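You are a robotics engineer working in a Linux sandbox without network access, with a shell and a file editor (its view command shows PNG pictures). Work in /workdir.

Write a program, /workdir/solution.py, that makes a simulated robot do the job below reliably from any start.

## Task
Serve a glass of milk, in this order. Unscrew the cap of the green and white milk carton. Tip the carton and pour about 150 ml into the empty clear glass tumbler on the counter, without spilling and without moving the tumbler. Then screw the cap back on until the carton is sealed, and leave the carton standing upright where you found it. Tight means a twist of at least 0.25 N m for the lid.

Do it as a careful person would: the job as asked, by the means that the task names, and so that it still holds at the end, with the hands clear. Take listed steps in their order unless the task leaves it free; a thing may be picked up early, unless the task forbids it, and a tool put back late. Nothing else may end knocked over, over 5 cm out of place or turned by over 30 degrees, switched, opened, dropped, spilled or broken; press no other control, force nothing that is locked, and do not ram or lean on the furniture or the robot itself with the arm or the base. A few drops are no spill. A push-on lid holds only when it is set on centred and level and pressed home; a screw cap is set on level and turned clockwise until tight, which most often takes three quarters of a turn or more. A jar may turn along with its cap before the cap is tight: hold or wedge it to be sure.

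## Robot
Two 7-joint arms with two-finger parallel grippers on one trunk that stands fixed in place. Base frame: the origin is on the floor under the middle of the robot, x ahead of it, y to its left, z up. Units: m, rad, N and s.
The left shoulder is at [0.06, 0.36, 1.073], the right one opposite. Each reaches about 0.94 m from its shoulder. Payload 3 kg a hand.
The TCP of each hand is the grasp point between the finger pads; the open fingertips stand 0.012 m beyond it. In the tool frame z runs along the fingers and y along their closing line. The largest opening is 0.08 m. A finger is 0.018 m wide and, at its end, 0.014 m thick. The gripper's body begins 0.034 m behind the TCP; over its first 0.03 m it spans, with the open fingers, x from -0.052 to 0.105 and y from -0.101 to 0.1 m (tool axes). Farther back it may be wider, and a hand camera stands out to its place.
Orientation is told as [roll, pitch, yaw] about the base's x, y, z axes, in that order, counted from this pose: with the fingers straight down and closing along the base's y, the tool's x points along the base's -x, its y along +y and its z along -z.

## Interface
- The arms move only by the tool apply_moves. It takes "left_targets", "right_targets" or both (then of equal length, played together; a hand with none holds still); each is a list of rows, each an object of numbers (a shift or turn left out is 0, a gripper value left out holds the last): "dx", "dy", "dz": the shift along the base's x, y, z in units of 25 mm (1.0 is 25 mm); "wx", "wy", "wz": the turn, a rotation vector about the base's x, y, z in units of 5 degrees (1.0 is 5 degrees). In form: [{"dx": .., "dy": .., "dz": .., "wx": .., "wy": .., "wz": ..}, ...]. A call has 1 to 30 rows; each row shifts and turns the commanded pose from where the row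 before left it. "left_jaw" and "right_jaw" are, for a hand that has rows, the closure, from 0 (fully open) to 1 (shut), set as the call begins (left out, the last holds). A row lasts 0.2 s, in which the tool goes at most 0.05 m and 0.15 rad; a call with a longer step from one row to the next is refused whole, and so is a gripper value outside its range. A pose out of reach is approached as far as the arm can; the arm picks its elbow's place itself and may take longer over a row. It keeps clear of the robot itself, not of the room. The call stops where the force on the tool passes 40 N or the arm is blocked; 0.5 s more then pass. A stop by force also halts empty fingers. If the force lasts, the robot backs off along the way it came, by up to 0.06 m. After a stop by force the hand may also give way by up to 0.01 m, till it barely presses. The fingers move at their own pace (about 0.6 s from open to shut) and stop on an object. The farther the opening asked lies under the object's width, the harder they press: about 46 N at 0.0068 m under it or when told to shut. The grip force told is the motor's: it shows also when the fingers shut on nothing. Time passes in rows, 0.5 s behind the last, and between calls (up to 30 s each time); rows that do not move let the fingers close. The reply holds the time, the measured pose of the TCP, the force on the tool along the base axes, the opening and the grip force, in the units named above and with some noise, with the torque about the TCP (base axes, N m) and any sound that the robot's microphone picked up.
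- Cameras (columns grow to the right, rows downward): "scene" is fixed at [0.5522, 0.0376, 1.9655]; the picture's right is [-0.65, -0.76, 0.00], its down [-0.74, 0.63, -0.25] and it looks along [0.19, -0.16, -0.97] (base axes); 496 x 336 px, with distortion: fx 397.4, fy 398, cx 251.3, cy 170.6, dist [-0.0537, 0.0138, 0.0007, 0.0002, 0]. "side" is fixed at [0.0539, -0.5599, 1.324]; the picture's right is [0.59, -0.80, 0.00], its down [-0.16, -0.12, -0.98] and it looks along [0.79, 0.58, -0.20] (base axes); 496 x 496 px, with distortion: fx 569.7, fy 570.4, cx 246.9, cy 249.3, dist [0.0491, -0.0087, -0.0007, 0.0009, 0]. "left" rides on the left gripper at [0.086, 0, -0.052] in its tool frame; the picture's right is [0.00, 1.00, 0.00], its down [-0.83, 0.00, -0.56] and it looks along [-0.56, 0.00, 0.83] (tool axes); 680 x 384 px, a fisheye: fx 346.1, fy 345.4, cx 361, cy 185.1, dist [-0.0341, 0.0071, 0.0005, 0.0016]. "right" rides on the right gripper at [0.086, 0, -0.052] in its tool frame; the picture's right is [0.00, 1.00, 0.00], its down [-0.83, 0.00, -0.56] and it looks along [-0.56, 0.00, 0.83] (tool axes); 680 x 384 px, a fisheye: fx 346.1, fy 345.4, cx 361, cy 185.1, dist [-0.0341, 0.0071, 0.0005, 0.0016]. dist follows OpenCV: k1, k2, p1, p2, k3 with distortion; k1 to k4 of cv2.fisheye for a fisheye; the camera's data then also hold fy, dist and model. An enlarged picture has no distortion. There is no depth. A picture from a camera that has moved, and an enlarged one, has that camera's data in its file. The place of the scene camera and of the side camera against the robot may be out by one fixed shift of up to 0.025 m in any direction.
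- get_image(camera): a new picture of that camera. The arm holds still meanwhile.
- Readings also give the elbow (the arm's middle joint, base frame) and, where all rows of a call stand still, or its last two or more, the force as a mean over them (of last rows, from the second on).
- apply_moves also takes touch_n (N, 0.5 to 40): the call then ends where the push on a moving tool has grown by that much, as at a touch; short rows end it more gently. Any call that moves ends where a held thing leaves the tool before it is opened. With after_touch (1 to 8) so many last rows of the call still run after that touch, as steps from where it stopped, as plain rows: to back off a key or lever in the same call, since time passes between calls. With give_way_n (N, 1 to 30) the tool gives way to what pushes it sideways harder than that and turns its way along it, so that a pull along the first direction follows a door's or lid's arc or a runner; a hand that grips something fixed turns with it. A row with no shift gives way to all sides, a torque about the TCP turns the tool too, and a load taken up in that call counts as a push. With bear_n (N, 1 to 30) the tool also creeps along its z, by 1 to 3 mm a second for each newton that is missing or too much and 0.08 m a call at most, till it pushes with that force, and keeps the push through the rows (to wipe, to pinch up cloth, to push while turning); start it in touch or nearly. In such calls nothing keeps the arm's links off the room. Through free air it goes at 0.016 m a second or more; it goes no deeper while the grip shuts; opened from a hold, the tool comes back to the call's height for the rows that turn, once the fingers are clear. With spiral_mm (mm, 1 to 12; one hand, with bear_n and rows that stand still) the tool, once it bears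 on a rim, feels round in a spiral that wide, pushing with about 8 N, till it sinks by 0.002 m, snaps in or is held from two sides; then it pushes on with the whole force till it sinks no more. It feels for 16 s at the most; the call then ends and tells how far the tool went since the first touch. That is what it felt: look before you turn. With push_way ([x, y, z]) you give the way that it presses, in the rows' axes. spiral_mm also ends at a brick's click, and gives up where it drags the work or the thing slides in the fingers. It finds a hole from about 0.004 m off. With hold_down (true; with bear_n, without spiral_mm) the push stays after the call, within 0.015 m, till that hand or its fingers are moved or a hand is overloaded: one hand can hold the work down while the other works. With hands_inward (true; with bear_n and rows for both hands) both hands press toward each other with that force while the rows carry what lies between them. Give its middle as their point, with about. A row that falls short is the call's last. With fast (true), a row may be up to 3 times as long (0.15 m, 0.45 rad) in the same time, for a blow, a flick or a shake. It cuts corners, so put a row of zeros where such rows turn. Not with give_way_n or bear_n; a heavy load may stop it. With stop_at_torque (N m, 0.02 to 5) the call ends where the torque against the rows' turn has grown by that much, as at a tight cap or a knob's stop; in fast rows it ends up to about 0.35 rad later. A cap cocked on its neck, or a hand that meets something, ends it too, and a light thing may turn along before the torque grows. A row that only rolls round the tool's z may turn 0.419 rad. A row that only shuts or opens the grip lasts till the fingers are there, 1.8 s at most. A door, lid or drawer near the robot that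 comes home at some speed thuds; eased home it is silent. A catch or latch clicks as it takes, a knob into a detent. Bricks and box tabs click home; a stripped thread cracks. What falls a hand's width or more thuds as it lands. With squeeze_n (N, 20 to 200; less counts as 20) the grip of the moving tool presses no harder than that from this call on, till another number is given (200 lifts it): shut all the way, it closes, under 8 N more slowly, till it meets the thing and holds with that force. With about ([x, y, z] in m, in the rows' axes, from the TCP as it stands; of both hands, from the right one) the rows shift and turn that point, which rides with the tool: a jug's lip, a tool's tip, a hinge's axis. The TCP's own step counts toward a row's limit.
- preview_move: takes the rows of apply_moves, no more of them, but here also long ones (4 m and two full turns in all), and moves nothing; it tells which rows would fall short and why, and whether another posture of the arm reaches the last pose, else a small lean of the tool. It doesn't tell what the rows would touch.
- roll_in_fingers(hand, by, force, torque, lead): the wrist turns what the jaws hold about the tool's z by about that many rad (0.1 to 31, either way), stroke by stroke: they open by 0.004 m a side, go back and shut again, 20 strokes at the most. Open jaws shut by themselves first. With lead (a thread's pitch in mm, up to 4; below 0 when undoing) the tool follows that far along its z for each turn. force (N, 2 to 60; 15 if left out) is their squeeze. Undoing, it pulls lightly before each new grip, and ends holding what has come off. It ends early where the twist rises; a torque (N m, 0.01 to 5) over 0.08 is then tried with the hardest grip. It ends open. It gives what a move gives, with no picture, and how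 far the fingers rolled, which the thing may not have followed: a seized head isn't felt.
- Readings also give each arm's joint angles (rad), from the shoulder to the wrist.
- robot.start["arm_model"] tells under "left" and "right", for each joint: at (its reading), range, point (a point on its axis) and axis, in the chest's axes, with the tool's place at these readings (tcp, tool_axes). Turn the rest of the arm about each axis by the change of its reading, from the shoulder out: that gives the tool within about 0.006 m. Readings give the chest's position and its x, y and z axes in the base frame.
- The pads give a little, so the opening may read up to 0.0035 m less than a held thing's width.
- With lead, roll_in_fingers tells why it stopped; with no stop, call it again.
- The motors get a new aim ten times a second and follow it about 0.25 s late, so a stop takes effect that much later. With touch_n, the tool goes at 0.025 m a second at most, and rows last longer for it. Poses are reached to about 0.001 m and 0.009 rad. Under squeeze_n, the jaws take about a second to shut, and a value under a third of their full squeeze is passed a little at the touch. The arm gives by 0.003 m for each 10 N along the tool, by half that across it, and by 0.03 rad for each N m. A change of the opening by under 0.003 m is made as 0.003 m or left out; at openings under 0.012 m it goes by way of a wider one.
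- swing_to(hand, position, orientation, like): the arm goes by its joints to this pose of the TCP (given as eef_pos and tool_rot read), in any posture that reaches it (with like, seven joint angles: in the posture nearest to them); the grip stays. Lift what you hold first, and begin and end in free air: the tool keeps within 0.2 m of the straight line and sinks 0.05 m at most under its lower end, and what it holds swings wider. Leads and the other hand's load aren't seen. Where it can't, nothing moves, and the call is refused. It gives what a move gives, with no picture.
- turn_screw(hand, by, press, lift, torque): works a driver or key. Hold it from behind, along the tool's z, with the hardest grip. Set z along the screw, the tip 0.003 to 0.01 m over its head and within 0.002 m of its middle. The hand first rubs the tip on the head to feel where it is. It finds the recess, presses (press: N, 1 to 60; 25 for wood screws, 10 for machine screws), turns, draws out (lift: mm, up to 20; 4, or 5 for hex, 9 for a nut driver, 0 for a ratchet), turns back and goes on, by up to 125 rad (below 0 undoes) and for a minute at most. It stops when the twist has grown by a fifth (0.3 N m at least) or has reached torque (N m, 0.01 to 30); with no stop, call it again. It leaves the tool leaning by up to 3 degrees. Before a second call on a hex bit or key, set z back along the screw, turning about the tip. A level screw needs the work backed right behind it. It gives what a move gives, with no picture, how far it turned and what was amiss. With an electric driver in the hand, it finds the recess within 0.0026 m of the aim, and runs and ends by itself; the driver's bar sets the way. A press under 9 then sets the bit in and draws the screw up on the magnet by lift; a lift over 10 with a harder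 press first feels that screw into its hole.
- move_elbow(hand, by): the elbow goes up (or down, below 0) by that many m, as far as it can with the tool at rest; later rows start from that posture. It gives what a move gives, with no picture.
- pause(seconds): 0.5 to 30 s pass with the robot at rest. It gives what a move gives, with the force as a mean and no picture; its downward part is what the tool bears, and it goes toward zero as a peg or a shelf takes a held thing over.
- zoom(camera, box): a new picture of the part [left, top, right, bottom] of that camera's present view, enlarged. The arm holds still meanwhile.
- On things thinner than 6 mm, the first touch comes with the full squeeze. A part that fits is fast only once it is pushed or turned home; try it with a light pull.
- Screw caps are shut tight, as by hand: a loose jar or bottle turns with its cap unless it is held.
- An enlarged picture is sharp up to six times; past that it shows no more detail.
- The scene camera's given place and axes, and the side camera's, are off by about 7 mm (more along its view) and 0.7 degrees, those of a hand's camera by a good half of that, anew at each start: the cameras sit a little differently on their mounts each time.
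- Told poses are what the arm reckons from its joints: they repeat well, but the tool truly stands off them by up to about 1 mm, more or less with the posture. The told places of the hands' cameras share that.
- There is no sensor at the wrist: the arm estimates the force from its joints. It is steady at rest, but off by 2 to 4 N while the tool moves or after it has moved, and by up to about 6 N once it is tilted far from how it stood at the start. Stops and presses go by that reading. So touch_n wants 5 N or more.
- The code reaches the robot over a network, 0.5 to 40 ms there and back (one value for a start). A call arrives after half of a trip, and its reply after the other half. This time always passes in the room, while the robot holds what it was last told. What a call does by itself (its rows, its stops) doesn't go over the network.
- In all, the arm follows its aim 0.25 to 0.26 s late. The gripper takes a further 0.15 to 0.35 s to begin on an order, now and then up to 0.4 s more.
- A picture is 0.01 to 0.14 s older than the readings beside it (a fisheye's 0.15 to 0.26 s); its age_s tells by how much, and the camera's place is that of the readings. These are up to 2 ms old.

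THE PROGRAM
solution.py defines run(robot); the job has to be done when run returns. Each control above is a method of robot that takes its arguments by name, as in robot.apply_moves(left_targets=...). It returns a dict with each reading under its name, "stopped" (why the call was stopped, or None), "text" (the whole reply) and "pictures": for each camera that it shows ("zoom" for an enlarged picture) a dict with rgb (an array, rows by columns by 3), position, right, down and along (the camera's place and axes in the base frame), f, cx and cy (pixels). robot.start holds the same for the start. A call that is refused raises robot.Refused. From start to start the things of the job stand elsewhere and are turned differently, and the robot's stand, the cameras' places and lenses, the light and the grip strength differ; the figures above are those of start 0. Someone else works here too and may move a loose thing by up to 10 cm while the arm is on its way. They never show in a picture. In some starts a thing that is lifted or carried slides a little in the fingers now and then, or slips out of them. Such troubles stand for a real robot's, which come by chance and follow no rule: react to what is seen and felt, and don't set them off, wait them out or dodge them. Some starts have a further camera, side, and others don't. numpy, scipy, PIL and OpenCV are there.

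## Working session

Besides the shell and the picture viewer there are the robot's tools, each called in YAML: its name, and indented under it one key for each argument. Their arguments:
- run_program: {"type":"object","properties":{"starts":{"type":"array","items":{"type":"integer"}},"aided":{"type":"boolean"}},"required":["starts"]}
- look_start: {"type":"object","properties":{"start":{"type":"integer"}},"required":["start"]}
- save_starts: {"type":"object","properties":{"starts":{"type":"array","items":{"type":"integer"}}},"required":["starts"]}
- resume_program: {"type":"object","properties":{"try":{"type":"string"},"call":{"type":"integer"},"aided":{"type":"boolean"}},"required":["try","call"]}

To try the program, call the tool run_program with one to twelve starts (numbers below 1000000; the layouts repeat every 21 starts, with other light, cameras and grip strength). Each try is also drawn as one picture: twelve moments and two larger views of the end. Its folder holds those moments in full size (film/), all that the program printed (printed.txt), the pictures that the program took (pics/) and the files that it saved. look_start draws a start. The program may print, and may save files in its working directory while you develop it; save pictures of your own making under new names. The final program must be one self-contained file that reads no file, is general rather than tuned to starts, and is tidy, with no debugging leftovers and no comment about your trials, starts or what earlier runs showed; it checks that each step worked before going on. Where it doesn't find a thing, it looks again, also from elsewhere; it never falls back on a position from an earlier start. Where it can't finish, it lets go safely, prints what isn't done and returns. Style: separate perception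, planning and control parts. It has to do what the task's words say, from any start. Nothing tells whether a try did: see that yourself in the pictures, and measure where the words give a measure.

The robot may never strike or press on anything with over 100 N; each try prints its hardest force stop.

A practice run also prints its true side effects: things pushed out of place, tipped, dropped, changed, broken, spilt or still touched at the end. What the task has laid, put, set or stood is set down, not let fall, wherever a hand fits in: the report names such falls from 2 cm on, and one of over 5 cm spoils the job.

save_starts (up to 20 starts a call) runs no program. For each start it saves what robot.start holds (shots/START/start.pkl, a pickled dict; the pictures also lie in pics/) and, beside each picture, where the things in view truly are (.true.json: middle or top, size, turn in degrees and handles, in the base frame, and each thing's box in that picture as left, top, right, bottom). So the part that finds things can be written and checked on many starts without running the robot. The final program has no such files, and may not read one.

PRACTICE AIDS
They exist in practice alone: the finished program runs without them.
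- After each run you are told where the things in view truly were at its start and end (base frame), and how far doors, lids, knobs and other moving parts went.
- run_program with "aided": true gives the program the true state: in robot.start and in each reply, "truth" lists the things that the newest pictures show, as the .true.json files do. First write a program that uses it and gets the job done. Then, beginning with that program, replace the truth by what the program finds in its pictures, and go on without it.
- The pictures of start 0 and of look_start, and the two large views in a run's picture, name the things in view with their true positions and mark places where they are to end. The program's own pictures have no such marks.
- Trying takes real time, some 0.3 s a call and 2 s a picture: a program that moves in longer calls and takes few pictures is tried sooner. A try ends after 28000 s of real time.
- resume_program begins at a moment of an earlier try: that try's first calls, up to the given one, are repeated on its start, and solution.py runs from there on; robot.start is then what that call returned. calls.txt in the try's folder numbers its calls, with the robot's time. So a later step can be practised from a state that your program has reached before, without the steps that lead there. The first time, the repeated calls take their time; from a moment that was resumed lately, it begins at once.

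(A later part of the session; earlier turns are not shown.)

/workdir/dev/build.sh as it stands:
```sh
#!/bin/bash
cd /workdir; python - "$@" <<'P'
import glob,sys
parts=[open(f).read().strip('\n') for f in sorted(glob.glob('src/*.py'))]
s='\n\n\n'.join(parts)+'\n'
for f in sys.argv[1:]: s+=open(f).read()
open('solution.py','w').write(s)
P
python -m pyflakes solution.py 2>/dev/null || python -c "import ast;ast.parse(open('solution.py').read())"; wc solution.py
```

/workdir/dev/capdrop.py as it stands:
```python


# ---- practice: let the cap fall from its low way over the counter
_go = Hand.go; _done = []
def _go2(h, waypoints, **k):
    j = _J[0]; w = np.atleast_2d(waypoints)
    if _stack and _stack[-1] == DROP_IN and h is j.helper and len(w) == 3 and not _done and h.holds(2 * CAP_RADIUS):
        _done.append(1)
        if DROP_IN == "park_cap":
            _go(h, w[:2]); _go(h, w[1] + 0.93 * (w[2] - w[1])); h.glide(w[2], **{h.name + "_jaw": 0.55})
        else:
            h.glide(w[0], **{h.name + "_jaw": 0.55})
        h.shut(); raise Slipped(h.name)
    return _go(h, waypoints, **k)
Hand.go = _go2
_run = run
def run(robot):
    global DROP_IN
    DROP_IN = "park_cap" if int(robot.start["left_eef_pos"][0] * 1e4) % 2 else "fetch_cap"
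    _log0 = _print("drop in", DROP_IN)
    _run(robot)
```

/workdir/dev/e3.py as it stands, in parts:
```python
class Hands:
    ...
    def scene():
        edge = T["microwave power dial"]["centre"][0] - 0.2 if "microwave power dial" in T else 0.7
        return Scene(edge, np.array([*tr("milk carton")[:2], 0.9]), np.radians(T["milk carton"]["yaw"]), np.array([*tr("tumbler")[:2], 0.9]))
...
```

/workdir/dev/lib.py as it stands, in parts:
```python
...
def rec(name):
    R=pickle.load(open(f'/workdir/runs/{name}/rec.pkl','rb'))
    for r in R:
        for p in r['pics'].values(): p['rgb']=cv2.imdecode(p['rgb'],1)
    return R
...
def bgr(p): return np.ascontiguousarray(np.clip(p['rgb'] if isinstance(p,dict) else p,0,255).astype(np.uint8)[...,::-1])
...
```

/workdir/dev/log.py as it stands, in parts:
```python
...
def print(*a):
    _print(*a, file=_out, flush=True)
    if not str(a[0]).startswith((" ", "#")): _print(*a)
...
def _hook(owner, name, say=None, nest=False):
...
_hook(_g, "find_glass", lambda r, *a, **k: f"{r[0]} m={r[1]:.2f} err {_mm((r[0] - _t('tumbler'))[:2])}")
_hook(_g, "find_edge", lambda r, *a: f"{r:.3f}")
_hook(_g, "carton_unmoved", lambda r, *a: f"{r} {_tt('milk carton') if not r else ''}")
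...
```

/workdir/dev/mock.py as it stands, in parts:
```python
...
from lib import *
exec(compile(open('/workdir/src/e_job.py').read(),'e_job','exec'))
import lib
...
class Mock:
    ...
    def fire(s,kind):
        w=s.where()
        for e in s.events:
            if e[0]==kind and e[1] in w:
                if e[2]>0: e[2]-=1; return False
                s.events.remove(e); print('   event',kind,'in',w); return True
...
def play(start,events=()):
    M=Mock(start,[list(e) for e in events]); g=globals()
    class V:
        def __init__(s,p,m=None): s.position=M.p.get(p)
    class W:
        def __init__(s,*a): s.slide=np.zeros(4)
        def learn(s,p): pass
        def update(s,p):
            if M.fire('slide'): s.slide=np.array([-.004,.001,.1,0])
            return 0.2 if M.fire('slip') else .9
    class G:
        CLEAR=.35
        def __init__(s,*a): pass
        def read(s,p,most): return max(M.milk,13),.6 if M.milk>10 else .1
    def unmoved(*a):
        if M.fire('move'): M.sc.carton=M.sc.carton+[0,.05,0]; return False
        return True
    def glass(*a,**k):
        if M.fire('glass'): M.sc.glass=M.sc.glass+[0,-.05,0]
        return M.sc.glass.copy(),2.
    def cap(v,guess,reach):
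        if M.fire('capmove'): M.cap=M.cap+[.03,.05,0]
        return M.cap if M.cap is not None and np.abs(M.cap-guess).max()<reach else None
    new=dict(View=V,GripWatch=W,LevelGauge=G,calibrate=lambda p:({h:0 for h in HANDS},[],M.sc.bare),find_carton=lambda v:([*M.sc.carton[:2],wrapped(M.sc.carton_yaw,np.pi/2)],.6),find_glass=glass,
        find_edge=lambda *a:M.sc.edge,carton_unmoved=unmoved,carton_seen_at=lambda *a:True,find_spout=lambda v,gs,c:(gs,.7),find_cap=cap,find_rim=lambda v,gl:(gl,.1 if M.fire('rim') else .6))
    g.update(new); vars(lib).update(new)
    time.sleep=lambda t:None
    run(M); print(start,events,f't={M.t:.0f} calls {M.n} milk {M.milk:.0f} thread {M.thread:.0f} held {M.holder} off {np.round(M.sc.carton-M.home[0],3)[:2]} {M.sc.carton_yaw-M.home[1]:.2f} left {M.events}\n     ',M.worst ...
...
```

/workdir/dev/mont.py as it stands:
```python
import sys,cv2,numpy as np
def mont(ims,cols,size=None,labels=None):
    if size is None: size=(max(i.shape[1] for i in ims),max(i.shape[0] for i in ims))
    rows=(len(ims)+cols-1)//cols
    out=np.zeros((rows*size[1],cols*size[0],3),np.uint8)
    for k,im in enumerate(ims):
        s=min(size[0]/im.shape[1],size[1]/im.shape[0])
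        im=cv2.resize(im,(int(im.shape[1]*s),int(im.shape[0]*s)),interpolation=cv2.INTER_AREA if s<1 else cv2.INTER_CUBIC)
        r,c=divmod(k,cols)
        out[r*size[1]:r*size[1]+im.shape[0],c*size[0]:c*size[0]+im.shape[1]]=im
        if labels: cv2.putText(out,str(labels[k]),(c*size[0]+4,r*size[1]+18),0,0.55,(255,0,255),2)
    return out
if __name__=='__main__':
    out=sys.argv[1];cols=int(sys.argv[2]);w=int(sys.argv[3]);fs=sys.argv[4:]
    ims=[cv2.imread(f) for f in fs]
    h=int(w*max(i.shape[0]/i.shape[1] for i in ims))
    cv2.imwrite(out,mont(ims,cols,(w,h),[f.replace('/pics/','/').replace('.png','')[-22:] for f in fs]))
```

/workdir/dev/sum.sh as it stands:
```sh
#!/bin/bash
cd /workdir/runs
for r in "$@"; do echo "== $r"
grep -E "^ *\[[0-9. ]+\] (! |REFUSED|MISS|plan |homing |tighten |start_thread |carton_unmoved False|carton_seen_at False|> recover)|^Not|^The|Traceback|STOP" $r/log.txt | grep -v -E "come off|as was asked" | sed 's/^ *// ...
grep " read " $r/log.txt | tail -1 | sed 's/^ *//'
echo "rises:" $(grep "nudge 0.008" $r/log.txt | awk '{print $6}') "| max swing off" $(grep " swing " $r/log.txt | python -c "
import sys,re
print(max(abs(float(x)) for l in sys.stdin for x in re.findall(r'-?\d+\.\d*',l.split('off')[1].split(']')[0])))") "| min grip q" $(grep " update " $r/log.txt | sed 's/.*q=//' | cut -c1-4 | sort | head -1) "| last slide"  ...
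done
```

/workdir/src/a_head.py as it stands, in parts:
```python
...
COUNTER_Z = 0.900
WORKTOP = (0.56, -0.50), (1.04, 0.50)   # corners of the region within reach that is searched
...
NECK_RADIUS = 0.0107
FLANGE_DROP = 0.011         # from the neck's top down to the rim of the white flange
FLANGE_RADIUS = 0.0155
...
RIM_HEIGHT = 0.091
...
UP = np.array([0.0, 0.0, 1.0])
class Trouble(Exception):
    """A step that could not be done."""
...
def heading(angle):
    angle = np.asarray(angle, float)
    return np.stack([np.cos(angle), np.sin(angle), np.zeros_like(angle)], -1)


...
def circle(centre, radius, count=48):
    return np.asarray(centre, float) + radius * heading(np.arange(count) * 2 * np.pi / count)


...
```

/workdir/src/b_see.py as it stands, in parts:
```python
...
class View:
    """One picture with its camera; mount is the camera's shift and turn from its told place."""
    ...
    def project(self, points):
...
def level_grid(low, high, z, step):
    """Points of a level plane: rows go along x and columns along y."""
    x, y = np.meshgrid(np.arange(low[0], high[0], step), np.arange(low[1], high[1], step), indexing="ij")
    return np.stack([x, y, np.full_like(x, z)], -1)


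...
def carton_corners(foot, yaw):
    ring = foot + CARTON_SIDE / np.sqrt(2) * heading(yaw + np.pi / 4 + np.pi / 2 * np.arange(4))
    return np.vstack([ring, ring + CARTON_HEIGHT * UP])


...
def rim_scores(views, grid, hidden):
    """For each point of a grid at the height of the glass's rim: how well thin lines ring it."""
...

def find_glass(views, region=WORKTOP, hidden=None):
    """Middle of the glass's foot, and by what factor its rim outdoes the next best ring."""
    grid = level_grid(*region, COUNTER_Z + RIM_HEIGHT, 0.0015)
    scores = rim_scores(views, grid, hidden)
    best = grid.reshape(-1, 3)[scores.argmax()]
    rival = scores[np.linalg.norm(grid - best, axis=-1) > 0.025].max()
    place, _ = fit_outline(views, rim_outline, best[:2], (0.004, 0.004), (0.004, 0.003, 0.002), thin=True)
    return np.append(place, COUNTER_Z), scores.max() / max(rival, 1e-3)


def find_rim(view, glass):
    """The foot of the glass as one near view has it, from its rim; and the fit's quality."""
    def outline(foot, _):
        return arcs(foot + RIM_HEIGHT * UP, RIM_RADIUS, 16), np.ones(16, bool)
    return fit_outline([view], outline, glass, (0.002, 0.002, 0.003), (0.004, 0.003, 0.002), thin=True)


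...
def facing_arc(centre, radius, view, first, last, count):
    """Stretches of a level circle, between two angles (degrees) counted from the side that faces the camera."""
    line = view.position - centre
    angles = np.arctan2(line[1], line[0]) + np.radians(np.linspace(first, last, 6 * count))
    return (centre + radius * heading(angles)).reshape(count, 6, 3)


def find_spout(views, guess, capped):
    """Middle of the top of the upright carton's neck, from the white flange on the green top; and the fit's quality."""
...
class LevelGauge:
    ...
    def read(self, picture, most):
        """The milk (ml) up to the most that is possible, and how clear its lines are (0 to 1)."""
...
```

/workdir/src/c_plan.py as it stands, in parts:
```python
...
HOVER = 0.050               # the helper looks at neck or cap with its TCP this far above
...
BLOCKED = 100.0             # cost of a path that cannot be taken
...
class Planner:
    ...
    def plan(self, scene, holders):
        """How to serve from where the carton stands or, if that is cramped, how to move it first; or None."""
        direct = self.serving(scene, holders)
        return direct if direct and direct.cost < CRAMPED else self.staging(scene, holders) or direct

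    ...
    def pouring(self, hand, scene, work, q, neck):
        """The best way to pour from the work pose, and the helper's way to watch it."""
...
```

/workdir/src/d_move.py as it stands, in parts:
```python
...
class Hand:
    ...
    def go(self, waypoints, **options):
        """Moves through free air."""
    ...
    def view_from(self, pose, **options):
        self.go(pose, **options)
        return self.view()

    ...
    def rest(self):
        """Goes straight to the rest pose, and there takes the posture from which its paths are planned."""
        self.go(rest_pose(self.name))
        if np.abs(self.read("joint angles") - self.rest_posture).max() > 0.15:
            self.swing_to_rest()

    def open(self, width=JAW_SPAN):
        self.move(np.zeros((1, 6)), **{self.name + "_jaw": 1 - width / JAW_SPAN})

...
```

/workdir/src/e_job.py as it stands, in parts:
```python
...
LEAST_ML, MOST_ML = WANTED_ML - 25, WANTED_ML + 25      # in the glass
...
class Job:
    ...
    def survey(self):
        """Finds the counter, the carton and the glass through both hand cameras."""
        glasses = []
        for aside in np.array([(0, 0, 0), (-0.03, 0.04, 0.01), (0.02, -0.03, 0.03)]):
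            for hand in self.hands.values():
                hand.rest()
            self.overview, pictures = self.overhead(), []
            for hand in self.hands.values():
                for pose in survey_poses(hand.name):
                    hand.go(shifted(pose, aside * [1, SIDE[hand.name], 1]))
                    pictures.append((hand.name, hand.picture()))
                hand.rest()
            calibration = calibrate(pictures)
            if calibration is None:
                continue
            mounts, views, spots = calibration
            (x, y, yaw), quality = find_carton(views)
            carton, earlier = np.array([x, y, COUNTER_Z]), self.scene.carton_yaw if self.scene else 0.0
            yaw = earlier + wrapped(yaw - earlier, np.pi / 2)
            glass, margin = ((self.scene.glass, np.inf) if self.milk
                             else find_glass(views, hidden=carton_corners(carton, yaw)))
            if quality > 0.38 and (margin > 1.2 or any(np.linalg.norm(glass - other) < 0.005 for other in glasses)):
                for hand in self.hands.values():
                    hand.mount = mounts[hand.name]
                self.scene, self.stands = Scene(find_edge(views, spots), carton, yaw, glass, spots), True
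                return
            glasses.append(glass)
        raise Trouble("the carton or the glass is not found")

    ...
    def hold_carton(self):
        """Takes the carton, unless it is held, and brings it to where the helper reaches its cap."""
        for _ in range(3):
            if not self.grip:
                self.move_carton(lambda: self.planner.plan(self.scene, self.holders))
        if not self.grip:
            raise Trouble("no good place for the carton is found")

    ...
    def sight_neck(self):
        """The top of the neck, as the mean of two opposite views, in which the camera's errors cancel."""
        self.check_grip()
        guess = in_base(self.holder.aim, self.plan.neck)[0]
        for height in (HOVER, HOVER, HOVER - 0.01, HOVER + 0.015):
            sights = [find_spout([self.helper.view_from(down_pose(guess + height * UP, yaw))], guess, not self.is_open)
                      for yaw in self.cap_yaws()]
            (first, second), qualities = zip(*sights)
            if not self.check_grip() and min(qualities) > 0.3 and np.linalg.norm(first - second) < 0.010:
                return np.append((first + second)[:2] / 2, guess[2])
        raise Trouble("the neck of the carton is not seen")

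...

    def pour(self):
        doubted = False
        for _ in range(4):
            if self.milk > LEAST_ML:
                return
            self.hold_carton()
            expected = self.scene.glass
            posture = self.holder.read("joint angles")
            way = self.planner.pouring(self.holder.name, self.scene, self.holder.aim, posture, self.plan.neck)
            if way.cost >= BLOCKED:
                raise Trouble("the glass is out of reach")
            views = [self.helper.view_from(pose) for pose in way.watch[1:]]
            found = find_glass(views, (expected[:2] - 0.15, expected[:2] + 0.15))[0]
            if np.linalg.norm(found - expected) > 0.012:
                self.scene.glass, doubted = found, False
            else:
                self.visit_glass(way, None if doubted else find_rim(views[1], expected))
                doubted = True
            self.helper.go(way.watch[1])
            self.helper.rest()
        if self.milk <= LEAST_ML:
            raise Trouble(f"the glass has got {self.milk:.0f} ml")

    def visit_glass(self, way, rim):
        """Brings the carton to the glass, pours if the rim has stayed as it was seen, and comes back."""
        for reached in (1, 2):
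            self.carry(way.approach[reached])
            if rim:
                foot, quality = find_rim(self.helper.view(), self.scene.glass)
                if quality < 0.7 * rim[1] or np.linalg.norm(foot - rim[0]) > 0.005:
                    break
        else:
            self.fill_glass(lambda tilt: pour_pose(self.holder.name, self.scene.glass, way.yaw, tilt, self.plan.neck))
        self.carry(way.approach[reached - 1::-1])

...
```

```bash
cd /workdir/dev; for r in 031_start62 034_start66 031_start51; do grep find_spout ../runs/$r/log.txt | sed 's/^ *//' | paste - - - - | cut -c1-220; done; cat > t51.py <<'P'
from lib import *
import re
def mounts(name,n):
    MT=[(int(m[1]),dict(left=np.array(m[2].split(),float)/1e3,right=np.array(m[3].split(),float)/1e3)) for m in re.finditer(r'\[(\d+) \S+\] calibrate \d+ spots \[(.*?)\] \[(.*?)\]',open(f'/workdir/runs/{name}/log.txt').read())]
    return [m for k,m in MT if k<n][-1]
if __name__=='__main__':
  ims=[]
  for name in sys.argv[1:]:
    R=rec(name); P=[r for r in R if r['name']=='get_image' and r['tag']=='pour'][:2]
    h=P[0]['kw']['camera']; V=[View(r['pics'][h],mounts(name,r['n'])[h]) for r in P]
    foot=np.array(re.search(r'find_glass \[(.*?)\]',open(f'/workdir/runs/{name}/log.txt').read())[1].split(),float)
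    grid=level_grid(foot[:2]-.15,foot[:2]+.15,COUNTER_Z+RIM_HEIGHT,.0015); sc=rim_scores(V,grid,None)
    d=np.linalg.norm((grid-foot)[...,:2],axis=-1); k=np.hypot(*np.mgrid[-6:7,-6:7])*.0015<.008
    near=ndimage.maximum_filter(sc,footprint=k)/sc.max(); ring=near[(d>.025)&(d<.1)]
    print(name,f"true {sc[d<.008].max()/sc.max():.2f} off {d.ravel()[sc.argmax()]*1e3:.1f} abs {sc.max():.2f} | empty place: median {np.median(ring):.2f} 99% {np.percentile(ring,99):.2f} >.6: {np.mean(ring>.6):.3f} >.7: {np.mean(ring>.7):.3f}")
P
OMP_NUM_THREADS=1 python t51.py $(cd ../runs; ls -d 031_* 034_*)
```

```text
[51 91.0] find_spout [-1.  -0.9  0.3] q=0.46 	[53 96.6] find_spout [-0.2  0.8  0.3] q=0.45 	[156 238.9] find_spout [-1.8 -2.8 -0.2] q=0.39 	[158 244.5] find_spout [1.  1.4 0.4] q=0.33 
[51 88.7] find_spout [1.9 0.1 0.2] q=0.36 	[53 94.3] find_spout [ 1.  -2.9  0.3] q=0.59 	[167 246.0] find_spout [ 0.4  1.5 -0. ] q=0.66 	[169 251.6] find_spout [-0.1 -1.4 -0.1] q=0.69 
[51 90.7] find_spout [ 0.3 -0.8  0.2] q=0.47 	[53 96.2] find_spout [-1.3 -1.3  0.4] q=0.44 	[344 488.4] find_spout [-0.7 -1.6  0.2] q=0.50 	[346 493.9] find_spout [-1.3 -0.8  0.5] q=0.39 
031_start42 true 1.00 off 3.0 abs 0.47 | empty place: median 0.11 99% 0.41 >.6: 0.000 >.7: 0.000
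031_start51 true 1.00 off 3.4 abs 0.26 | empty place: median 0.21 99% 0.67 >.6: 0.032 >.7: 0.000
031_start53 true 1.00 off 3.0 abs 0.56 | empty place: median 0.11 99% 0.38 >.6: 0.000 >.7: 0.000
031_start55 true 1.00 off 4.5 abs 0.51 | empty place: median 0.12 99% 0.42 >.6: 0.000 >.7: 0.000
031_start56 true 1.00 off 3.0 abs 0.45 | empty place: median 0.10 99% 0.47 >.6: 0.000 >.7: 0.000
031_start57 true 1.00 off 4.5 abs 0.48 | empty place: median 0.14 99% 0.48 >.6: 0.000 >.7: 0.000
031_start58 true 1.00 off 2.1 abs 0.60 | empty place: median 0.11 99% 0.39 >.6: 0.000 >.7: 0.000
031_start59 true 1.00 off 4.2 abs 0.47 | empty place: median 0.13 99% 0.32 >.6: 0.000 >.7: 0.000
031_start60 true 1.00 off 3.4 abs 0.53 | empty place: median 0.11 99% 0.43 >.6: 0.000 >.7: 0.000
031_start61 true 1.00 off 0.0 abs 0.42 | empty place: median 0.13 99% 0.43 >.6: 0.000 >.7: 0.000
031_start62 true 0.99 off 8.7 abs 0.35 | empty place: median 0.11 99% 0.47 >.6: 0.000 >.7: 0.000
034_start64 true 1.00 off 0.0 abs 0.37 | empty place: median 0.14 99% 0.49 >.6: 0.000 >.7: 0.000
034_start65 true 1.00 off 2.1 abs 0.51 | empty place: median 0.14 99% 0.47 >.6: 0.000 >.7: 0.000
034_start66 true 1.00 off 3.4 abs 0.46 | empty place: median 0.10 99% 0.48 >.6: 0.000 >.7: 0.000
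034_start67 true 1.00 off 4.7 abs 0.45 | empty place: median 0.13 99% 0.45 >.6: 0.000 >.7: 0.000
034_start68 true 1.00 off 6.7 abs 0.44 | empty place: median 0.11 99% 0.55 >.6: 0.000 >.7: 0.000
034_start69 true 1.00 off 4.5 abs 0.39 | empty place: median 0.11 99% 0.50 >.6: 0.000 >.7: 0.000
034_start70 true 1.00 off 6.2 abs 0.42 | empty place: median 0.14 99% 0.51 >.6: 0.006 >.7: 0.000
034_start71 true 1.00 off 0.0 abs 0.47 | empty place: median 0.14 99% 0.42 >.6: 0.000 >.7: 0.000
034_start72 true 1.00 off 1.5 abs 0.27 | empty place: median 0.22 99% 0.77 >.6: 0.069 >.7: 0.028
034_start73 true 1.00 off 2.1 abs 0.41 | empty place: median 0.12 99% 0.48 >.6: 0.000 >.7: 0.000
034_start75 true 1.00 off 2.1 abs 0.45 | empty place: median 0.12 99% 0.40 >.6: 0.000 >.7: 0.000
034_start77 true 1.00 off 5.4 abs 0.38 | empty place: median 0.11 99% 0.47 >.6: 0.000 >.7: 0.000
```

```bash
cd /workdir/dev; cat > t52.py <<'P'
from lib import *
from t51 import mounts
good=[];bad=[];ims=[]
for name in sys.argv[1:]:
    R=rec(name); k=[r['n'] for r in R if r['name']=='roll_in_fingers'][0]; h=R[k]['kw']['hand']
    for r in R:
        if r['name']=='get_image' and r['tag'].endswith('sight_neck') and r['kw']['camera']==h:
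            v=View(r['pics'][h],mounts(name,r['n'])[h]); g=np.array(R[r['n']-1]['rep'][h+'_eef_pos'])-HOVER*UP
            p,q=find_spout([v],g,r['n']<k); good.append(q)
            for a in (0,2,4): bad.append(find_spout([v],g+.024*heading(a),r['n']<k)[1])
            if q<.42:
                im=bgr(r['pics'][h]); u=v.project(p).astype(int)
                for P in (facing_arc(p-FLANGE_DROP*UP,FLANGE_RADIUS,v,-100,100,3),facing_arc(p,NECK_RADIUS,v,125,235,2)):
                    for x in v.project(P).reshape(-1,2): cv2.circle(im,tuple(np.round(x).astype(int)),1,(0,0,255),-1)
                ims.append(im[max(u[1]-110,0):u[1]+70,u[0]-90:u[0]+90])
print(np.percentile(good,[0,5,25,50]),np.percentile(bad,[50,75,90,95,100]))
cv2.imwrite('/workdir/v/a.png',mont(ims,4,(400,400)))
P
OMP_NUM_THREADS=1 python t52.py $(cd ../runs; ls -d 031_* 034_*)
```

```text
[0.273 0.448 0.558 0.625] [0.184 0.229 0.284 0.386 0.856]
```

View /workdir/v/a.png

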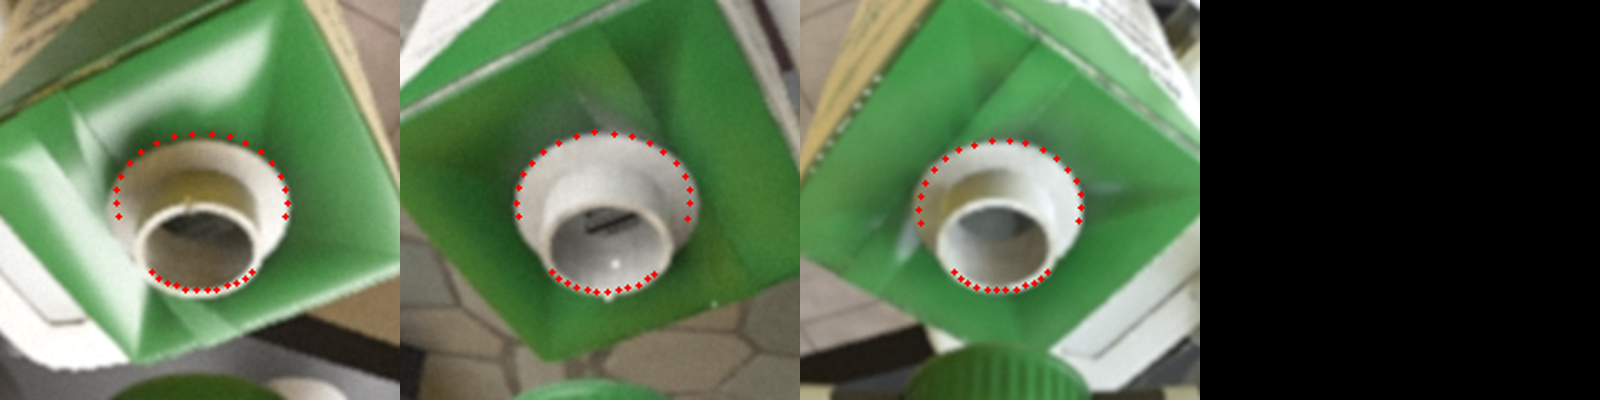

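```bash
cd /workdir; python - <<'P'
def edit(p,pairs):
    s=open(p).read()
    for a,b in pairs:
        assert s.count(a)==1,(p,a,s.count(a))
        s=s.replace(a,b)
    open(p,'w').write(s)
edit('src/b_see.py',[
('''def find_glass(views, region=WORKTOP, hidden=None):
    """Middle of the glass's foot, and by what factor its rim outdoes the next best ring."""
    grid = level_grid(*region, COUNTER_Z + RIM_HEIGHT, 0.0015)
''','''def find_glass(views, hidden):
    """Middle of the glass's foot, and by what factor its rim outdoes the next best ring."""
    grid = level_grid(*WORKTOP, COUNTER_Z + RIM_HEIGHT, 0.0015)
'''),
('''def find_rim(view, glass):''','''def glass_seen_at(views, foot):
    """Whether near views show the rim of the glass over that foot, about as well as any ring around."""
    grid = level_grid(foot[:2] - 0.15, foot[:2] + 0.15, COUNTER_Z + RIM_HEIGHT, 0.0015)
    scores = rim_scores(views, grid, None)
    return scores[np.linalg.norm(grid[..., :2] - foot[:2], axis=-1) < 0.009].max() > 0.7 * scores.max()


def find_rim(view, glass):'''),
])
s=open('src/e_job.py').read()
old=s[s.index("    def pour(self):"):s.index("    def visit_glass(")]
edit('src/e_job.py',[
(old,'''    def pour(self):
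        for again in (False, True):
            if self.milk > LEAST_ML:
                return
            self.hold_carton()
            posture = self.holder.read("joint angles")
            way = self.planner.pouring(self.holder.name, self.scene, self.holder.aim, posture, self.plan.neck)
            if way.cost >= BLOCKED:
                raise Trouble("the glass is out of reach")
            views = [self.helper.view_from(pose) for pose in way.watch[1:]]
            if not glass_seen_at(views, self.scene.glass):
                raise Trouble("the glass is not seen in its place")
            self.visit_glass(way, None if again else find_rim(views[1], self.scene.glass))
            self.helper.go(way.watch[1])
            self.helper.rest()
        if self.milk <= LEAST_ML:
            raise Trouble(f"the glass has got {self.milk:.0f} ml")

'''),
('''        """Finds the counter, the carton and the glass through both hand cameras."""
        glasses = []
''','''        """Finds the counter, the carton and the glass through both hand cameras.

        A faint find counts only once a look from elsewhere has given the same place.
        """
        faint = []
        repeated = lambda place: any(np.linalg.norm(place - other) < 0.005 for other in faint)
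'''),
('''            if quality > 0.38 and (margin > 1.2 or any(np.linalg.norm(glass - other) < 0.005 for other in glasses)):
''','''            if quality > (0.25 if repeated(carton) else 0.38) and (margin > 1.2 or repeated(glass)):
'''),
('''            glasses.append(glass)
''','''            faint += [carton, glass]
'''),
("find_glass(views, hidden=carton_corners(carton, yaw))","find_glass(views, carton_corners(carton, yaw))"),
("min(qualities) > 0.3 and","np.mean(qualities) > 0.25 and"),
])
edit('dev/mock.py',[
('''    def glass(*a,**k):
        if M.fire('glass'): M.sc.glass=M.sc.glass+[0,-.05,0]
        return M.sc.glass.copy(),2.
''','''    def glass(*a,**k): return M.sc.glass.copy(),2.
    def seen(v,foot):
        if M.fire('glass'): M.sc.glass=M.sc.glass+[0,-.05,0]
        return np.linalg.norm(foot-M.sc.glass)<.01
'''),("find_glass=glass,","find_glass=glass,glass_seen_at=seen,")])
edit('dev/log.py',[('_hook(_g, "find_edge"','_hook(_g, "glass_seen_at", lambda r, *a: f"{r}")\n_hook(_g, "find_edge"')])
P
dev/build.sh dev/log.py; cd dev; export OMP_NUM_THREADS=1; cat > t53.py <<'P'
from lib import *
from t51 import mounts
import re
o=[]
for name in sys.argv[1:]:
    R=rec(name); P=[r for r in R if r['name']=='get_image' and r['tag']=='pour'][:2]
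    h=P[0]['kw']['camera']; V=[View(r['pics'][h],mounts(name,r['n'])[h]) for r in P]
    foot=np.array(re.search(r'find_glass \[(.*?)\]',open(f'/workdir/runs/{name}/log.txt').read())[1].split(),float)
    o.append(f"{int(glass_seen_at(V,foot))}/{sum(glass_seen_at(V,foot+d*heading(a)) for d,a in ((.025,0),(.04,2),(.08,4)))}")
print(*o)
P
python t53.py $(cd ../runs; ls -d 031_* 034_*) & (timeout 560 python mock.py ev 10 2>&1 | grep -v "^      {" | grep -v "   event" | cut -c1-160); wait
```

```text
 1737 10416 87695 solution.py
1/0 1/0 1/0 1/0 1/0 1/0 1/0 1/0 1/0 1/0 1/0 1/0 1/0 1/0 1/0 1/0 1/0 1/0 1/0 1/0 1/0 1/0 1/0
10 [('move', 'reach', 1)] t=354 calls 159 milk 143 thread 288 held None off [-0.    0.05] -0.00 left []
10 [('slip', 'hold_carton', 0)] t=372 calls 174 milk 143 thread 288 held None off [-0. -0.] -0.00 left []
10 [('slip', 'sight', 1)] t=404 calls 181 milk 143 thread 288 held None off [-0. -0.] -0.00 left []
10 [('slip', 'visit', 1)] t=404 calls 181 milk 143 thread 288 held None off [-0. -0.] -0.00 left []
10 [('slip', 'tip', 0)] t=417 calls 189 milk 143 thread 288 held None off [-0. -0.] -0.00 left []
10 [('slip', 'close_carton/sight', 0)] t=420 calls 197 milk 143 thread 288 held None off [-0. -0.] -0.00 left []
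10 [('slip', 'put_back', 1)] t=298 calls 149 milk 143 thread 288 held None off [-0. -0.] -0.00 left []
10 [('slide', 'sight', 1), ('slide', 'visit', 1)] t=303 calls 144 milk 144 thread 288 held None off [-0.014  0.003] -0.00 left []
10 [('drop', 'park', 2)] t=287 calls 139 milk 143 thread 288 held None off [-0. -0.] -0.00 left []
10 [('drop', 'fetch', 4)] t=320 calls 159 milk 143 thread 288 held None off [-0. -0.] -0.00 left []
10 [('capmove', 'fetch', 0)] t=302 calls 147 milk 143 thread 288 held None off [-0. -0.] -0.00 left []
10 [('miss', 'start', 0), ('miss', 'start', 0)] t=300 calls 146 milk 143 thread 288 held None off [-0. -0.] -0.00 left []
10 [('glass', 'pour', 0)] t=394 calls 178 milk 143 thread 288 held None off [-0. -0.] -0.00 left []
10 [('rim', 'visit', 1)] t=315 calls 149 milk 143 thread 288 held None off [-0. -0.] -0.00 left []
```

```bash
cd /workdir; dev/build.sh dev/log.py dev/capdrop.py
```

```text
 1758 10527 88492 solution.py
```

run_program:
  starts: [58,67,69]
  aided: true

```text
start 58: the program ran to its end; ended at 332 s after 232 calls; force stops 0; side effects: none; picture: runs/035_start58/film.png
truly, at the start (base frame, m): milk carton middle [0.705, 0.04, 1.016], turned -96.0 degrees; tumbler middle [0.748, -0.17, 0.946], turned 108.0 degrees; lid middle [0.705, 0.04, 1.131], turned -96.0 degrees; microwave door middle [0.878, -0.224, 1.041], turned to 0.0 degrees (shut 0.0, open 100.0); microwave power dial middle [0.85, -0.453, 1.094], turned to 180.0 degrees (shut 0.0, open 180.0)
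truly, at the end (base frame, m): milk carton middle [0.705, 0.04, 1.016], turned -97.0 degrees; tumbler middle [0.748, -0.17, 0.946], turned 108.0 degrees
truly, parts that move: microwave door turns from 0 (shut) to 100 (open) degrees: 0 at the start, 0 to 0 on the way, 0 at the end; microwave power dial turns from 0 (shut) to 180 (open) degrees: 180 at the start, 180 to 180 on the way, 180 at the end; microwave timer dial turns from 0 (shut) to 300 (open) degrees: 0 at the start, 0 to 0 on the way, 0 at the end; microwave turntable turns from 0 (shut) to 90 (open) degrees: 0 at the start, 0 to 0 on the way, 0 at the end
drop in fetch_cap

start 67: the program ran to its end; ended at 314 s after 223 calls; force stops 0; side effects: none; picture: runs/035_start67/film.png
truly, at the start (base frame, m): milk carton middle [0.823, -0.092, 1.016], turned 81.0 degrees; tumbler middle [0.691, -0.015, 0.946], turned 76.0 degrees; lid middle [0.823, -0.092, 1.131], turned 81.0 degrees; microwave power dial middle [0.85, -0.404, 1.094], turned to 180.0 degrees (shut 0.0, open 180.0); microwave door middle [0.878, -0.174, 1.041], turned to 0.0 degrees (shut 0.0, open 100.0); microwave timer dial middle [0.85, -0.404, 0.997], turned to 0.0 degrees (shut 0.0, open 300.0)
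truly, at the end (base frame, m): milk carton middle [0.823, -0.092, 1.016], turned 80.0 degrees; tumbler middle [0.691, -0.015, 0.946], turned 76.0 degrees
truly, parts that move: microwave power dial turns from 0 (shut) to 180 (open) degrees: 180 at the start, 180 to 180 on the way, 180 at the end; microwave door turns from 0 (shut) to 100 (open) degrees: 0 at the start, 0 to 0 on the way, 0 at the end; microwave timer dial turns from 0 (shut) to 300 (open) degrees: 0 at the start, 0 to 0 on the way, 0 at the end; microwave turntable turns from 0 (shut) to 90 (open) degrees: 0 at the start, 0 to 0 on the way, 0 at the end
drop in park_cap

start 69: the program ran to its end; ended at 308 s after 219 calls; force stops 0; side effects: none; picture: runs/035_start69/film.png
truly, at the start (base frame, m): milk carton middle [0.928, 0.106, 1.016], turned -171.0 degrees; tumbler middle [0.918, -0.121, 0.946], turned -162.0 degrees; microwave power dial middle [0.95, -0.404, 1.094], turned to 180.0 degrees (shut 0.0, open 180.0)
truly, at the end (base frame, m): milk carton middle [0.928, 0.105, 1.016], turned -171.0 degrees; tumbler middle [0.918, -0.121, 0.946], turned -162.0 degrees
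truly, parts that move: microwave power dial turns from 0 (shut) to 180 (open) degrees: 180 at the start, 180 to 180 on the way, 180 at the end; microwave door turns from 0 (shut) to 100 (open) degrees: 0 at the start, 0 to 0 on the way, 0 at the end; microwave timer dial turns from 0 (shut) to 300 (open) degrees: 0 at the start, 0 to 0 on the way, 0 at the end; microwave turntable turns from 0 (shut) to 90 (open) degrees: 0 at the start, 0 to 0 on the way, 0 at the end
drop in park_cap
```

```bash
cd /workdir/runs; ../dev/sum.sh 035_* | cut -c1-140 | sed 's/ neck 0.*move/ move/'; for r in 035_*; do grep -E "find_cap" $r/log.txt | sed 's/^ *//' | cut -c1-120; done; cd ..; dev/build.sh dev/log.py
```

```text
== 035_start58
[27 51.0] plan left cost 0.71 move False (2.7s)
[153 228.3] ! fetch_cap Slipped('what the right hand held has slipped')
[153 228.3] ! close_carton Slipped('what the right hand held has slipped')
[153 228.3] > recover
[185 280.2] start_thread True lid [0.585, 0.063, 1.152] y-113.0 t1 
[217 310.0] tighten 288 deg 
[130 191.7] read 154 ml q=0.74 tilt 53.7 age 0.208 Fz -4.6 
rises: 2.5 | max swing off 0.0532 | min grip q 0.97 | last slide 0.97 [0. 0.2] 0.4
== 035_start67
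[27 51.5] plan right cost 4.52 move False (2.1s)
[64 143.0] ! park_cap Slipped('what the left hand held has slipped')
[64 143.0] ! open_carton Slipped('what the left hand held has slipped')
[64 143.0] > recover
[176 256.7] start_thread True lid [0.584, -0.061, 1.152] y148.0 t1 
[207 287.0] tighten 288 deg 
[132 185.5] read 153 ml q=0.60 tilt 55.3 age 0.208 Fz -5.1 
rises: 8.0 4.0 | max swing off 0.0618 | min grip q 0.93 | last slide 1.00 [ 0.1 -0.2] -0.1
== 035_start69
[27 50.6] plan left cost 5.30 move False (2.7s)
[64 148.7] ! park_cap Slipped('what the right hand held has slipped')
[64 148.7] ! open_carton Slipped('what the right hand held has slipped')
[64 148.7] > recover
[175 256.9] start_thread True lid [0.583, -0.019, 1.152] y135.0 t0 
[204 283.8] tighten 268 deg 
[136 194.7] read 144 ml q=0.75 tilt 57.0 age 0.197 Fz -6.4 
rises: 3.8 | max swing off 0.1359 | min grip q 0.93 | last slide 0.94 [-0.2 -0.2] 0.4
[66 149.8] find_cap [ 0.7004 -0.4404  0.9   ] off [ 0.4 -0.4] lid [0.701, -0.441, 0.905] y158.0 t0 
[144 212.8] find_cap [ 0.7007 -0.4392  0.9   ] off [0.3 1.2] lid [0.701, -0.441, 0.905] y158.0 t0 
[158 235.4] find_cap [ 0.702  -0.4404  0.9   ] off [-48.  -90.4] lid [0.702, -0.44, 0.905] y163.0 t0 
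[163 242.9] find_cap [ 0.701 -0.439  0.9  ] off [-1.   1.3] lid [0.702, -0.44, 0.905] y163.0 t0 
[144 201.2] find_cap [0.7057 0.4442 0.9   ] off [-44.3  94.2] lid [0.705, 0.445, 0.905] y-106.0 t0 
[149 208.7] find_cap [0.7059 0.4451 0.9   ] off [0.2 0.9] lid [0.705, 0.445, 0.905] y-106.0 t0 
[148 211.8] find_cap [ 0.8047 -0.4486  0.9   ] off [-45.3 -98.6] lid [0.805, -0.448, 0.905] y21.0 t0 
[153 219.6] find_cap [ 0.8056 -0.4467  0.9   ] off [1.  1.8] lid [0.805, -0.448, 0.905] y21.0 t0 
 1737 10416 87695 solution.py
```

run_program:
  starts: [1009,2010,3011,4012,5013,6014,7015,8016,9017,10018,11019,12020]

```text
start 1009: the program ran to its end; ended at 309 s after 220 calls; force stops 0; side effects: none; picture: runs/036_start1009/film.png
truly, at the start (base frame, m): milk carton middle [0.739, 0.147, 1.016], turned -105.0 degrees; tumbler middle [0.734, -0.162, 0.946], turned -100.0 degrees; lid middle [0.739, 0.147, 1.131], turned -105.0 degrees
truly, at the end (base frame, m): milk carton middle [0.736, 0.147, 1.016], turned -106.0 degrees; tumbler middle [0.734, -0.162, 0.946], turned -100.0 degrees
truly, parts that move: microwave door turns from 0 (shut) to 100 (open) degrees: 0 at the start, 0 to 0 on the way, 0 at the end; microwave power dial turns from 0 (shut) to 180 (open) degrees: 180 at the start, 180 to 180 on the way, 180 at the end; microwave timer dial turns from 0 (shut) to 300 (open) degrees: 0 at the start, 0 to 0 on the way, 0 at the end; microwave turntable turns from 0 (shut) to 90 (open) degrees: 0 at the start, 0 to 0 on the way, 0 at the end

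start 2010: the program ran to its end; ended at 298 s after 217 calls; force stops 0; side effects: none; picture: runs/036_start2010/film.png
truly, at the start (base frame, m): milk carton middle [0.8, 0.104, 1.016], turned 129.0 degrees; tumbler middle [0.733, -0.114, 0.946], turned 118.0 degrees; lid middle [0.8, 0.104, 1.131], turned 129.0 degrees; microwave power dial middle [0.85, -0.404, 1.094], turned to 180.0 degrees (shut 0.0, open 180.0); microwave door middle [0.878, -0.174, 1.041], turned to 0.0 degrees (shut 0.0, open 100.0); microwave timer dial middle [0.85, -0.404, 0.997], turned to 0.0 degrees (shut 0.0, open 300.0)
truly, at the end (base frame, m): milk carton middle [0.795, 0.099, 1.016], turned 129.0 degrees; tumbler middle [0.733, -0.114, 0.946], turned 118.0 degrees
truly, parts that move: microwave power dial turns from 0 (shut) to 180 (open) degrees: 180 at the start, 180 to 180 on the way, 180 at the end; microwave door turns from 0 (shut) to 100 (open) degrees: 0 at the start, 0 to 0 on the way, 0 at the end; microwave timer dial turns from 0 (shut) to 300 (open) degrees: 0 at the start, 0 to 0 on the way, 0 at the end; microwave turntable turns from 0 (shut) to 90 (open) degrees: 0 at the start, 0 to 0 on the way, 0 at the end

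start 3011: the program ran to its end; ended at 302 s after 210 calls; force stops 0; side effects: none; picture: runs/036_start3011/film.png
truly, at the start (base frame, m): milk carton middle [0.748, -0.02, 1.016], turned 40.0 degrees; tumbler middle [0.691, -0.211, 0.946], turned 178.0 degrees; lid middle [0.748, -0.02, 1.131], turned 40.0 degrees
truly, at the end (base frame, m): milk carton middle [0.747, -0.021, 1.016], turned 40.0 degrees; tumbler middle [0.691, -0.211, 0.946], turned 178.0 degrees
truly, parts that move: microwave door turns from 0 (shut) to 100 (open) degrees: 0 at the start, 0 to 0 on the way, 0 at the end; microwave power dial turns from 0 (shut) to 180 (open) degrees: 180 at the start, 180 to 180 on the way, 180 at the end; microwave timer dial turns from 0 (shut) to 300 (open) degrees: 0 at the start, 0 to 0 on the way, 0 at the end; microwave turntable turns from 0 (shut) to 90 (open) degrees: 0 at the start, 0 to 0 on the way, 0 at the end

start 4012: the program ran to its end; ended at 321 s after 226 calls; force stops 0; side effects: none; picture: runs/036_start4012/film.png
truly, at the start (base frame, m): milk carton middle [0.739, 0.147, 1.016], turned -105.0 degrees; tumbler middle [0.734, -0.162, 0.946], turned -100.0 degrees; lid middle [0.739, 0.147, 1.131], turned -105.0 degrees
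truly, at the end (base frame, m): milk carton middle [0.735, 0.148, 1.016], turned -107.0 degrees; tumbler middle [0.734, -0.162, 0.946], turned -100.0 degrees
truly, parts that move: microwave door turns from 0 (shut) to 100 (open) degrees: 0 at the start, 0 to 0 on the way, 0 at the end; microwave power dial turns from 0 (shut) to 180 (open) degrees: 180 at the start, 180 to 180 on the way, 180 at the end; microwave timer dial turns from 0 (shut) to 300 (open) degrees: 0 at the start, 0 to 0 on the way, 0 at the end; microwave turntable turns from 0 (shut) to 90 (open) degrees: 0 at the start, 0 to 0 on the way, 0 at the end

start 5013: the program ran to its end; ended at 310 s after 231 calls; force stops 0; side effects: none; picture: runs/036_start5013/film.png
truly, at the start (base frame, m): milk carton middle [0.8, 0.104, 1.016], turned 129.0 degrees; tumbler middle [0.733, -0.114, 0.946], turned 118.0 degrees; lid middle [0.8, 0.104, 1.131], turned 129.0 degrees; microwave power dial middle [0.85, -0.403, 1.094], turned to 180.0 degrees (shut 0.0, open 180.0); microwave door middle [0.878, -0.174, 1.041], turned to 0.0 degrees (shut 0.0, open 100.0); yellow spoon middle [0.929, 0.344, 1.052], turned 0.0 degrees; steel tumbler middle [0.928, 0.278, 0.999], turned -90.0 degrees; green beaker middle [0.926, 0.352, 0.987], turned -90.0 degrees; microwave timer dial middle [0.85, -0.403, 0.997], turned to 0.0 degrees (shut 0.0, open 300.0); tall mug middle [0.925, 0.45, 0.995], turned 110.0 degrees; wooden spoon middle [0.85, 0.335, 0.907], turned -180.0 degrees
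truly, at the end (base frame, m): milk carton middle [0.8, 0.104, 1.016], turned 129.0 degrees; tumbler middle [0.733, -0.114, 0.946], turned 118.0 degrees
truly, parts that move: microwave power dial turns from 0 (shut) to 180 (open) degrees: 180 at the start, 180 to 180 on the way, 180 at the end; microwave door turns from 0 (shut) to 100 (open) degrees: 0 at the start, 0 to 0 on the way, 0 at the end; microwave timer dial turns from 0 (shut) to 300 (open) degrees: 0 at the start, 0 to 0 on the way, 0 at the end; microwave turntable turns from 0 (shut) to 90 (open) degrees: 0 at the start, 0 to 0 on the way, 0 at the end

start 6014: the program ran to its end; ended at 299 s after 211 calls; force stops 0; side effects: none; picture: runs/036_start6014/film.png
truly, at the start (base frame, m): milk carton middle [0.748, -0.02, 1.016], turned 40.0 degrees; tumbler middle [0.691, -0.211, 0.946], turned 178.0 degrees; lid middle [0.748, -0.02, 1.131], turned 40.0 degrees
truly, at the end (base frame, m): milk carton middle [0.747, -0.02, 1.016], turned 40.0 degrees; tumbler middle [0.691, -0.211, 0.946], turned 178.0 degrees
truly, parts that move: microwave door turns from 0 (shut) to 100 (open) degrees: 0 at the start, 0 to 0 on the way, 0 at the end; microwave power dial turns from 0 (shut) to 180 (open) degrees: 180 at the start, 180 to 180 on the way, 180 at the end; microwave timer dial turns from 0 (shut) to 300 (open) degrees: 0 at the start, 0 to 0 on the way, 0 at the end; microwave turntable turns from 0 (shut) to 90 (open) degrees: 0 at the start, 0 to 0 on the way, 0 at the end

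start 7015: the program ran to its end; ended at 325 s after 224 calls; force stops 0; side effects: none; picture: runs/036_start7015/film.png
truly, at the start (base frame, m): milk carton middle [0.739, 0.147, 1.016], turned -105.0 degrees; tumbler middle [0.734, -0.162, 0.946], turned -100.0 degrees; lid middle [0.739, 0.147, 1.131], turned -105.0 degrees
truly, at the end (base frame, m): milk carton middle [0.737, 0.148, 1.016], turned -105.0 degrees; tumbler middle [0.734, -0.162, 0.946], turned -100.0 degrees
truly, parts that move: microwave door turns from 0 (shut) to 100 (open) degrees: 0 at the start, 0 to 0 on the way, 0 at the end; microwave power dial turns from 0 (shut) to 180 (open) degrees: 180 at the start, 180 to 180 on the way, 180 at the end; microwave timer dial turns from 0 (shut) to 300 (open) degrees: 0 at the start, 0 to 0 on the way, 0 at the end; microwave turntable turns from 0 (shut) to 90 (open) degrees: 0 at the start, 0 to 0 on the way, 0 at the end

start 8016: the program ran to its end; ended at 294 s after 215 calls; force stops 0; side effects: none; picture: runs/036_start8016/film.png
truly, at the start (base frame, m): milk carton middle [0.8, 0.104, 1.016], turned 129.0 degrees; tumbler middle [0.733, -0.114, 0.946], turned 118.0 degrees; lid middle [0.8, 0.104, 1.131], turned 129.0 degrees; microwave power dial middle [0.85, -0.404, 1.094], turned to 180.0 degrees (shut 0.0, open 180.0)
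truly, at the end (base frame, m): milk carton middle [0.801, 0.103, 1.016], turned 129.0 degrees; tumbler middle [0.733, -0.114, 0.946], turned 118.0 degrees
truly, parts that move: microwave power dial turns from 0 (shut) to 180 (open) degrees: 180 at the start, 180 to 180 on the way, 180 at the end; microwave door turns from 0 (shut) to 100 (open) degrees: 0 at the start, 0 to 0 on the way, 0 at the end; microwave timer dial turns from 0 (shut) to 300 (open) degrees: 0 at the start, 0 to 0 on the way, 0 at the end; microwave turntable turns from 0 (shut) to 90 (open) degrees: 0 at the start, 0 to 0 on the way, 0 at the end

start 9017: the program ran to its end; ended at 300 s after 214 calls; force stops 0; side effects: none; picture: runs/036_start9017/film.png
truly, at the start (base frame, m): milk carton middle [0.748, -0.02, 1.016], turned 40.0 degrees; tumbler middle [0.691, -0.211, 0.946], turned 178.0 degrees; lid middle [0.748, -0.02, 1.131], turned 40.0 degrees; yellow spoon middle [0.929, 0.294, 1.052], turned 0.0 degrees; steel tumbler middle [0.928, 0.228, 0.999], turned -90.0 degrees; green beaker middle [0.926, 0.302, 0.987], turned -90.0 degrees; tall mug middle [0.925, 0.4, 0.995], turned 110.0 degrees; wooden spoon middle [0.85, 0.284, 0.907], turned -180.0 degrees; microwave power dial middle [0.85, -0.454, 1.094], turned to 180.0 degrees (shut 0.0, open 180.0); steel canister middle [1.021, 0.255, 1.021], turned -90.0 degrees
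truly, at the end (base frame, m): milk carton middle [0.748, -0.021, 1.016], turned 40.0 degrees; tumbler middle [0.691, -0.211, 0.946], turned 178.0 degrees
truly, parts that move: microwave power dial turns from 0 (shut) to 180 (open) degrees: 180 at the start, 180 to 180 on the way, 180 at the end; microwave door turns from 0 (shut) to 100 (open) degrees: 0 at the start, 0 to 0 on the way, 0 at the end; microwave timer dial turns from 0 (shut) to 300 (open) degrees: 0 at the start, 0 to 0 on the way, 0 at the end; microwave turntable turns from 0 (shut) to 90 (open) degrees: 0 at the start, 0 to 0 on the way, 0 at the end

start 10018: the program ran to its end; ended at 311 s after 221 calls; force stops 0; side effects: none; picture: runs/036_start10018/film.png
truly, at the start (base frame, m): milk carton middle [0.739, 0.147, 1.016], turned -105.0 degrees; tumbler middle [0.734, -0.162, 0.946], turned -100.0 degrees; lid middle [0.739, 0.147, 1.131], turned -105.0 degrees
truly, at the end (base frame, m): milk carton middle [0.736, 0.149, 1.016], turned -106.0 degrees; tumbler middle [0.734, -0.162, 0.946], turned -100.0 degrees
truly, parts that move: microwave door turns from 0 (shut) to 100 (open) degrees: 0 at the start, 0 to 0 on the way, 0 at the end; microwave power dial turns from 0 (shut) to 180 (open) degrees: 180 at the start, 180 to 180 on the way, 180 at the end; microwave timer dial turns from 0 (shut) to 300 (open) degrees: 0 at the start, 0 to 0 on the way, 0 at the end; microwave turntable turns from 0 (shut) to 90 (open) degrees: 0 at the start, 0 to 0 on the way, 0 at the end

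start 11019: the program ran to its end; ended at 308 s after 227 calls; force stops 0; side effects: none; picture: runs/036_start11019/film.png
truly, at the start (base frame, m): milk carton middle [0.8, 0.104, 1.016], turned 129.0 degrees; tumbler middle [0.733, -0.114, 0.946], turned 118.0 degrees; microwave door middle [0.878, -0.174, 1.041], turned to 0.0 degrees (shut 0.0, open 100.0); lid middle [0.8, 0.104, 1.131], turned 129.0 degrees; microwave power dial middle [0.85, -0.403, 1.094], turned to 180.0 degrees (shut 0.0, open 180.0)
truly, at the end (base frame, m): milk carton middle [0.8, 0.102, 1.016], turned 129.0 degrees; tumbler middle [0.733, -0.114, 0.946], turned 118.0 degrees
truly, parts that move: microwave door turns from 0 (shut) to 100 (open) degrees: 0 at the start, 0 to 0 on the way, 0 at the end; microwave power dial turns from 0 (shut) to 180 (open) degrees: 180 at the start, 180 to 180 on the way, 180 at the end; microwave timer dial turns from 0 (shut) to 300 (open) degrees: 0 at the start, 0 to 0 on the way, 0 at the end; microwave turntable turns from 0 (shut) to 90 (open) degrees: 0 at the start, 0 to 0 on the way, 0 at the end

start 12020: the program ran to its end; ended at 302 s after 216 calls; force stops 0; side effects: none; picture: runs/036_start12020/film.png
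truly, at the start (base frame, m): milk carton middle [0.748, -0.02, 1.016], turned 40.0 degrees; tumbler middle [0.691, -0.211, 0.946], turned 178.0 degrees; lid middle [0.748, -0.02, 1.131], turned 40.0 degrees; yellow spoon middle [0.929, 0.294, 1.052], turned 0.0 degrees
truly, at the end (base frame, m): milk carton middle [0.748, -0.018, 1.016], turned 40.0 degrees; tumbler middle [0.691, -0.211, 0.946], turned 178.0 degrees
truly, parts that move: microwave door turns from 0 (shut) to 100 (open) degrees: 0 at the start, 0 to 0 on the way, 0 at the end; microwave power dial turns from 0 (shut) to 180 (open) degrees: 180 at the start, 180 to 180 on the way, 180 at the end; microwave timer dial turns from 0 (shut) to 300 (open) degrees: 0 at the start, 0 to 0 on the way, 0 at the end; microwave turntable turns from 0 (shut) to 90 (open) degrees: 0 at the start, 0 to 0 on the way, 0 at the end
```

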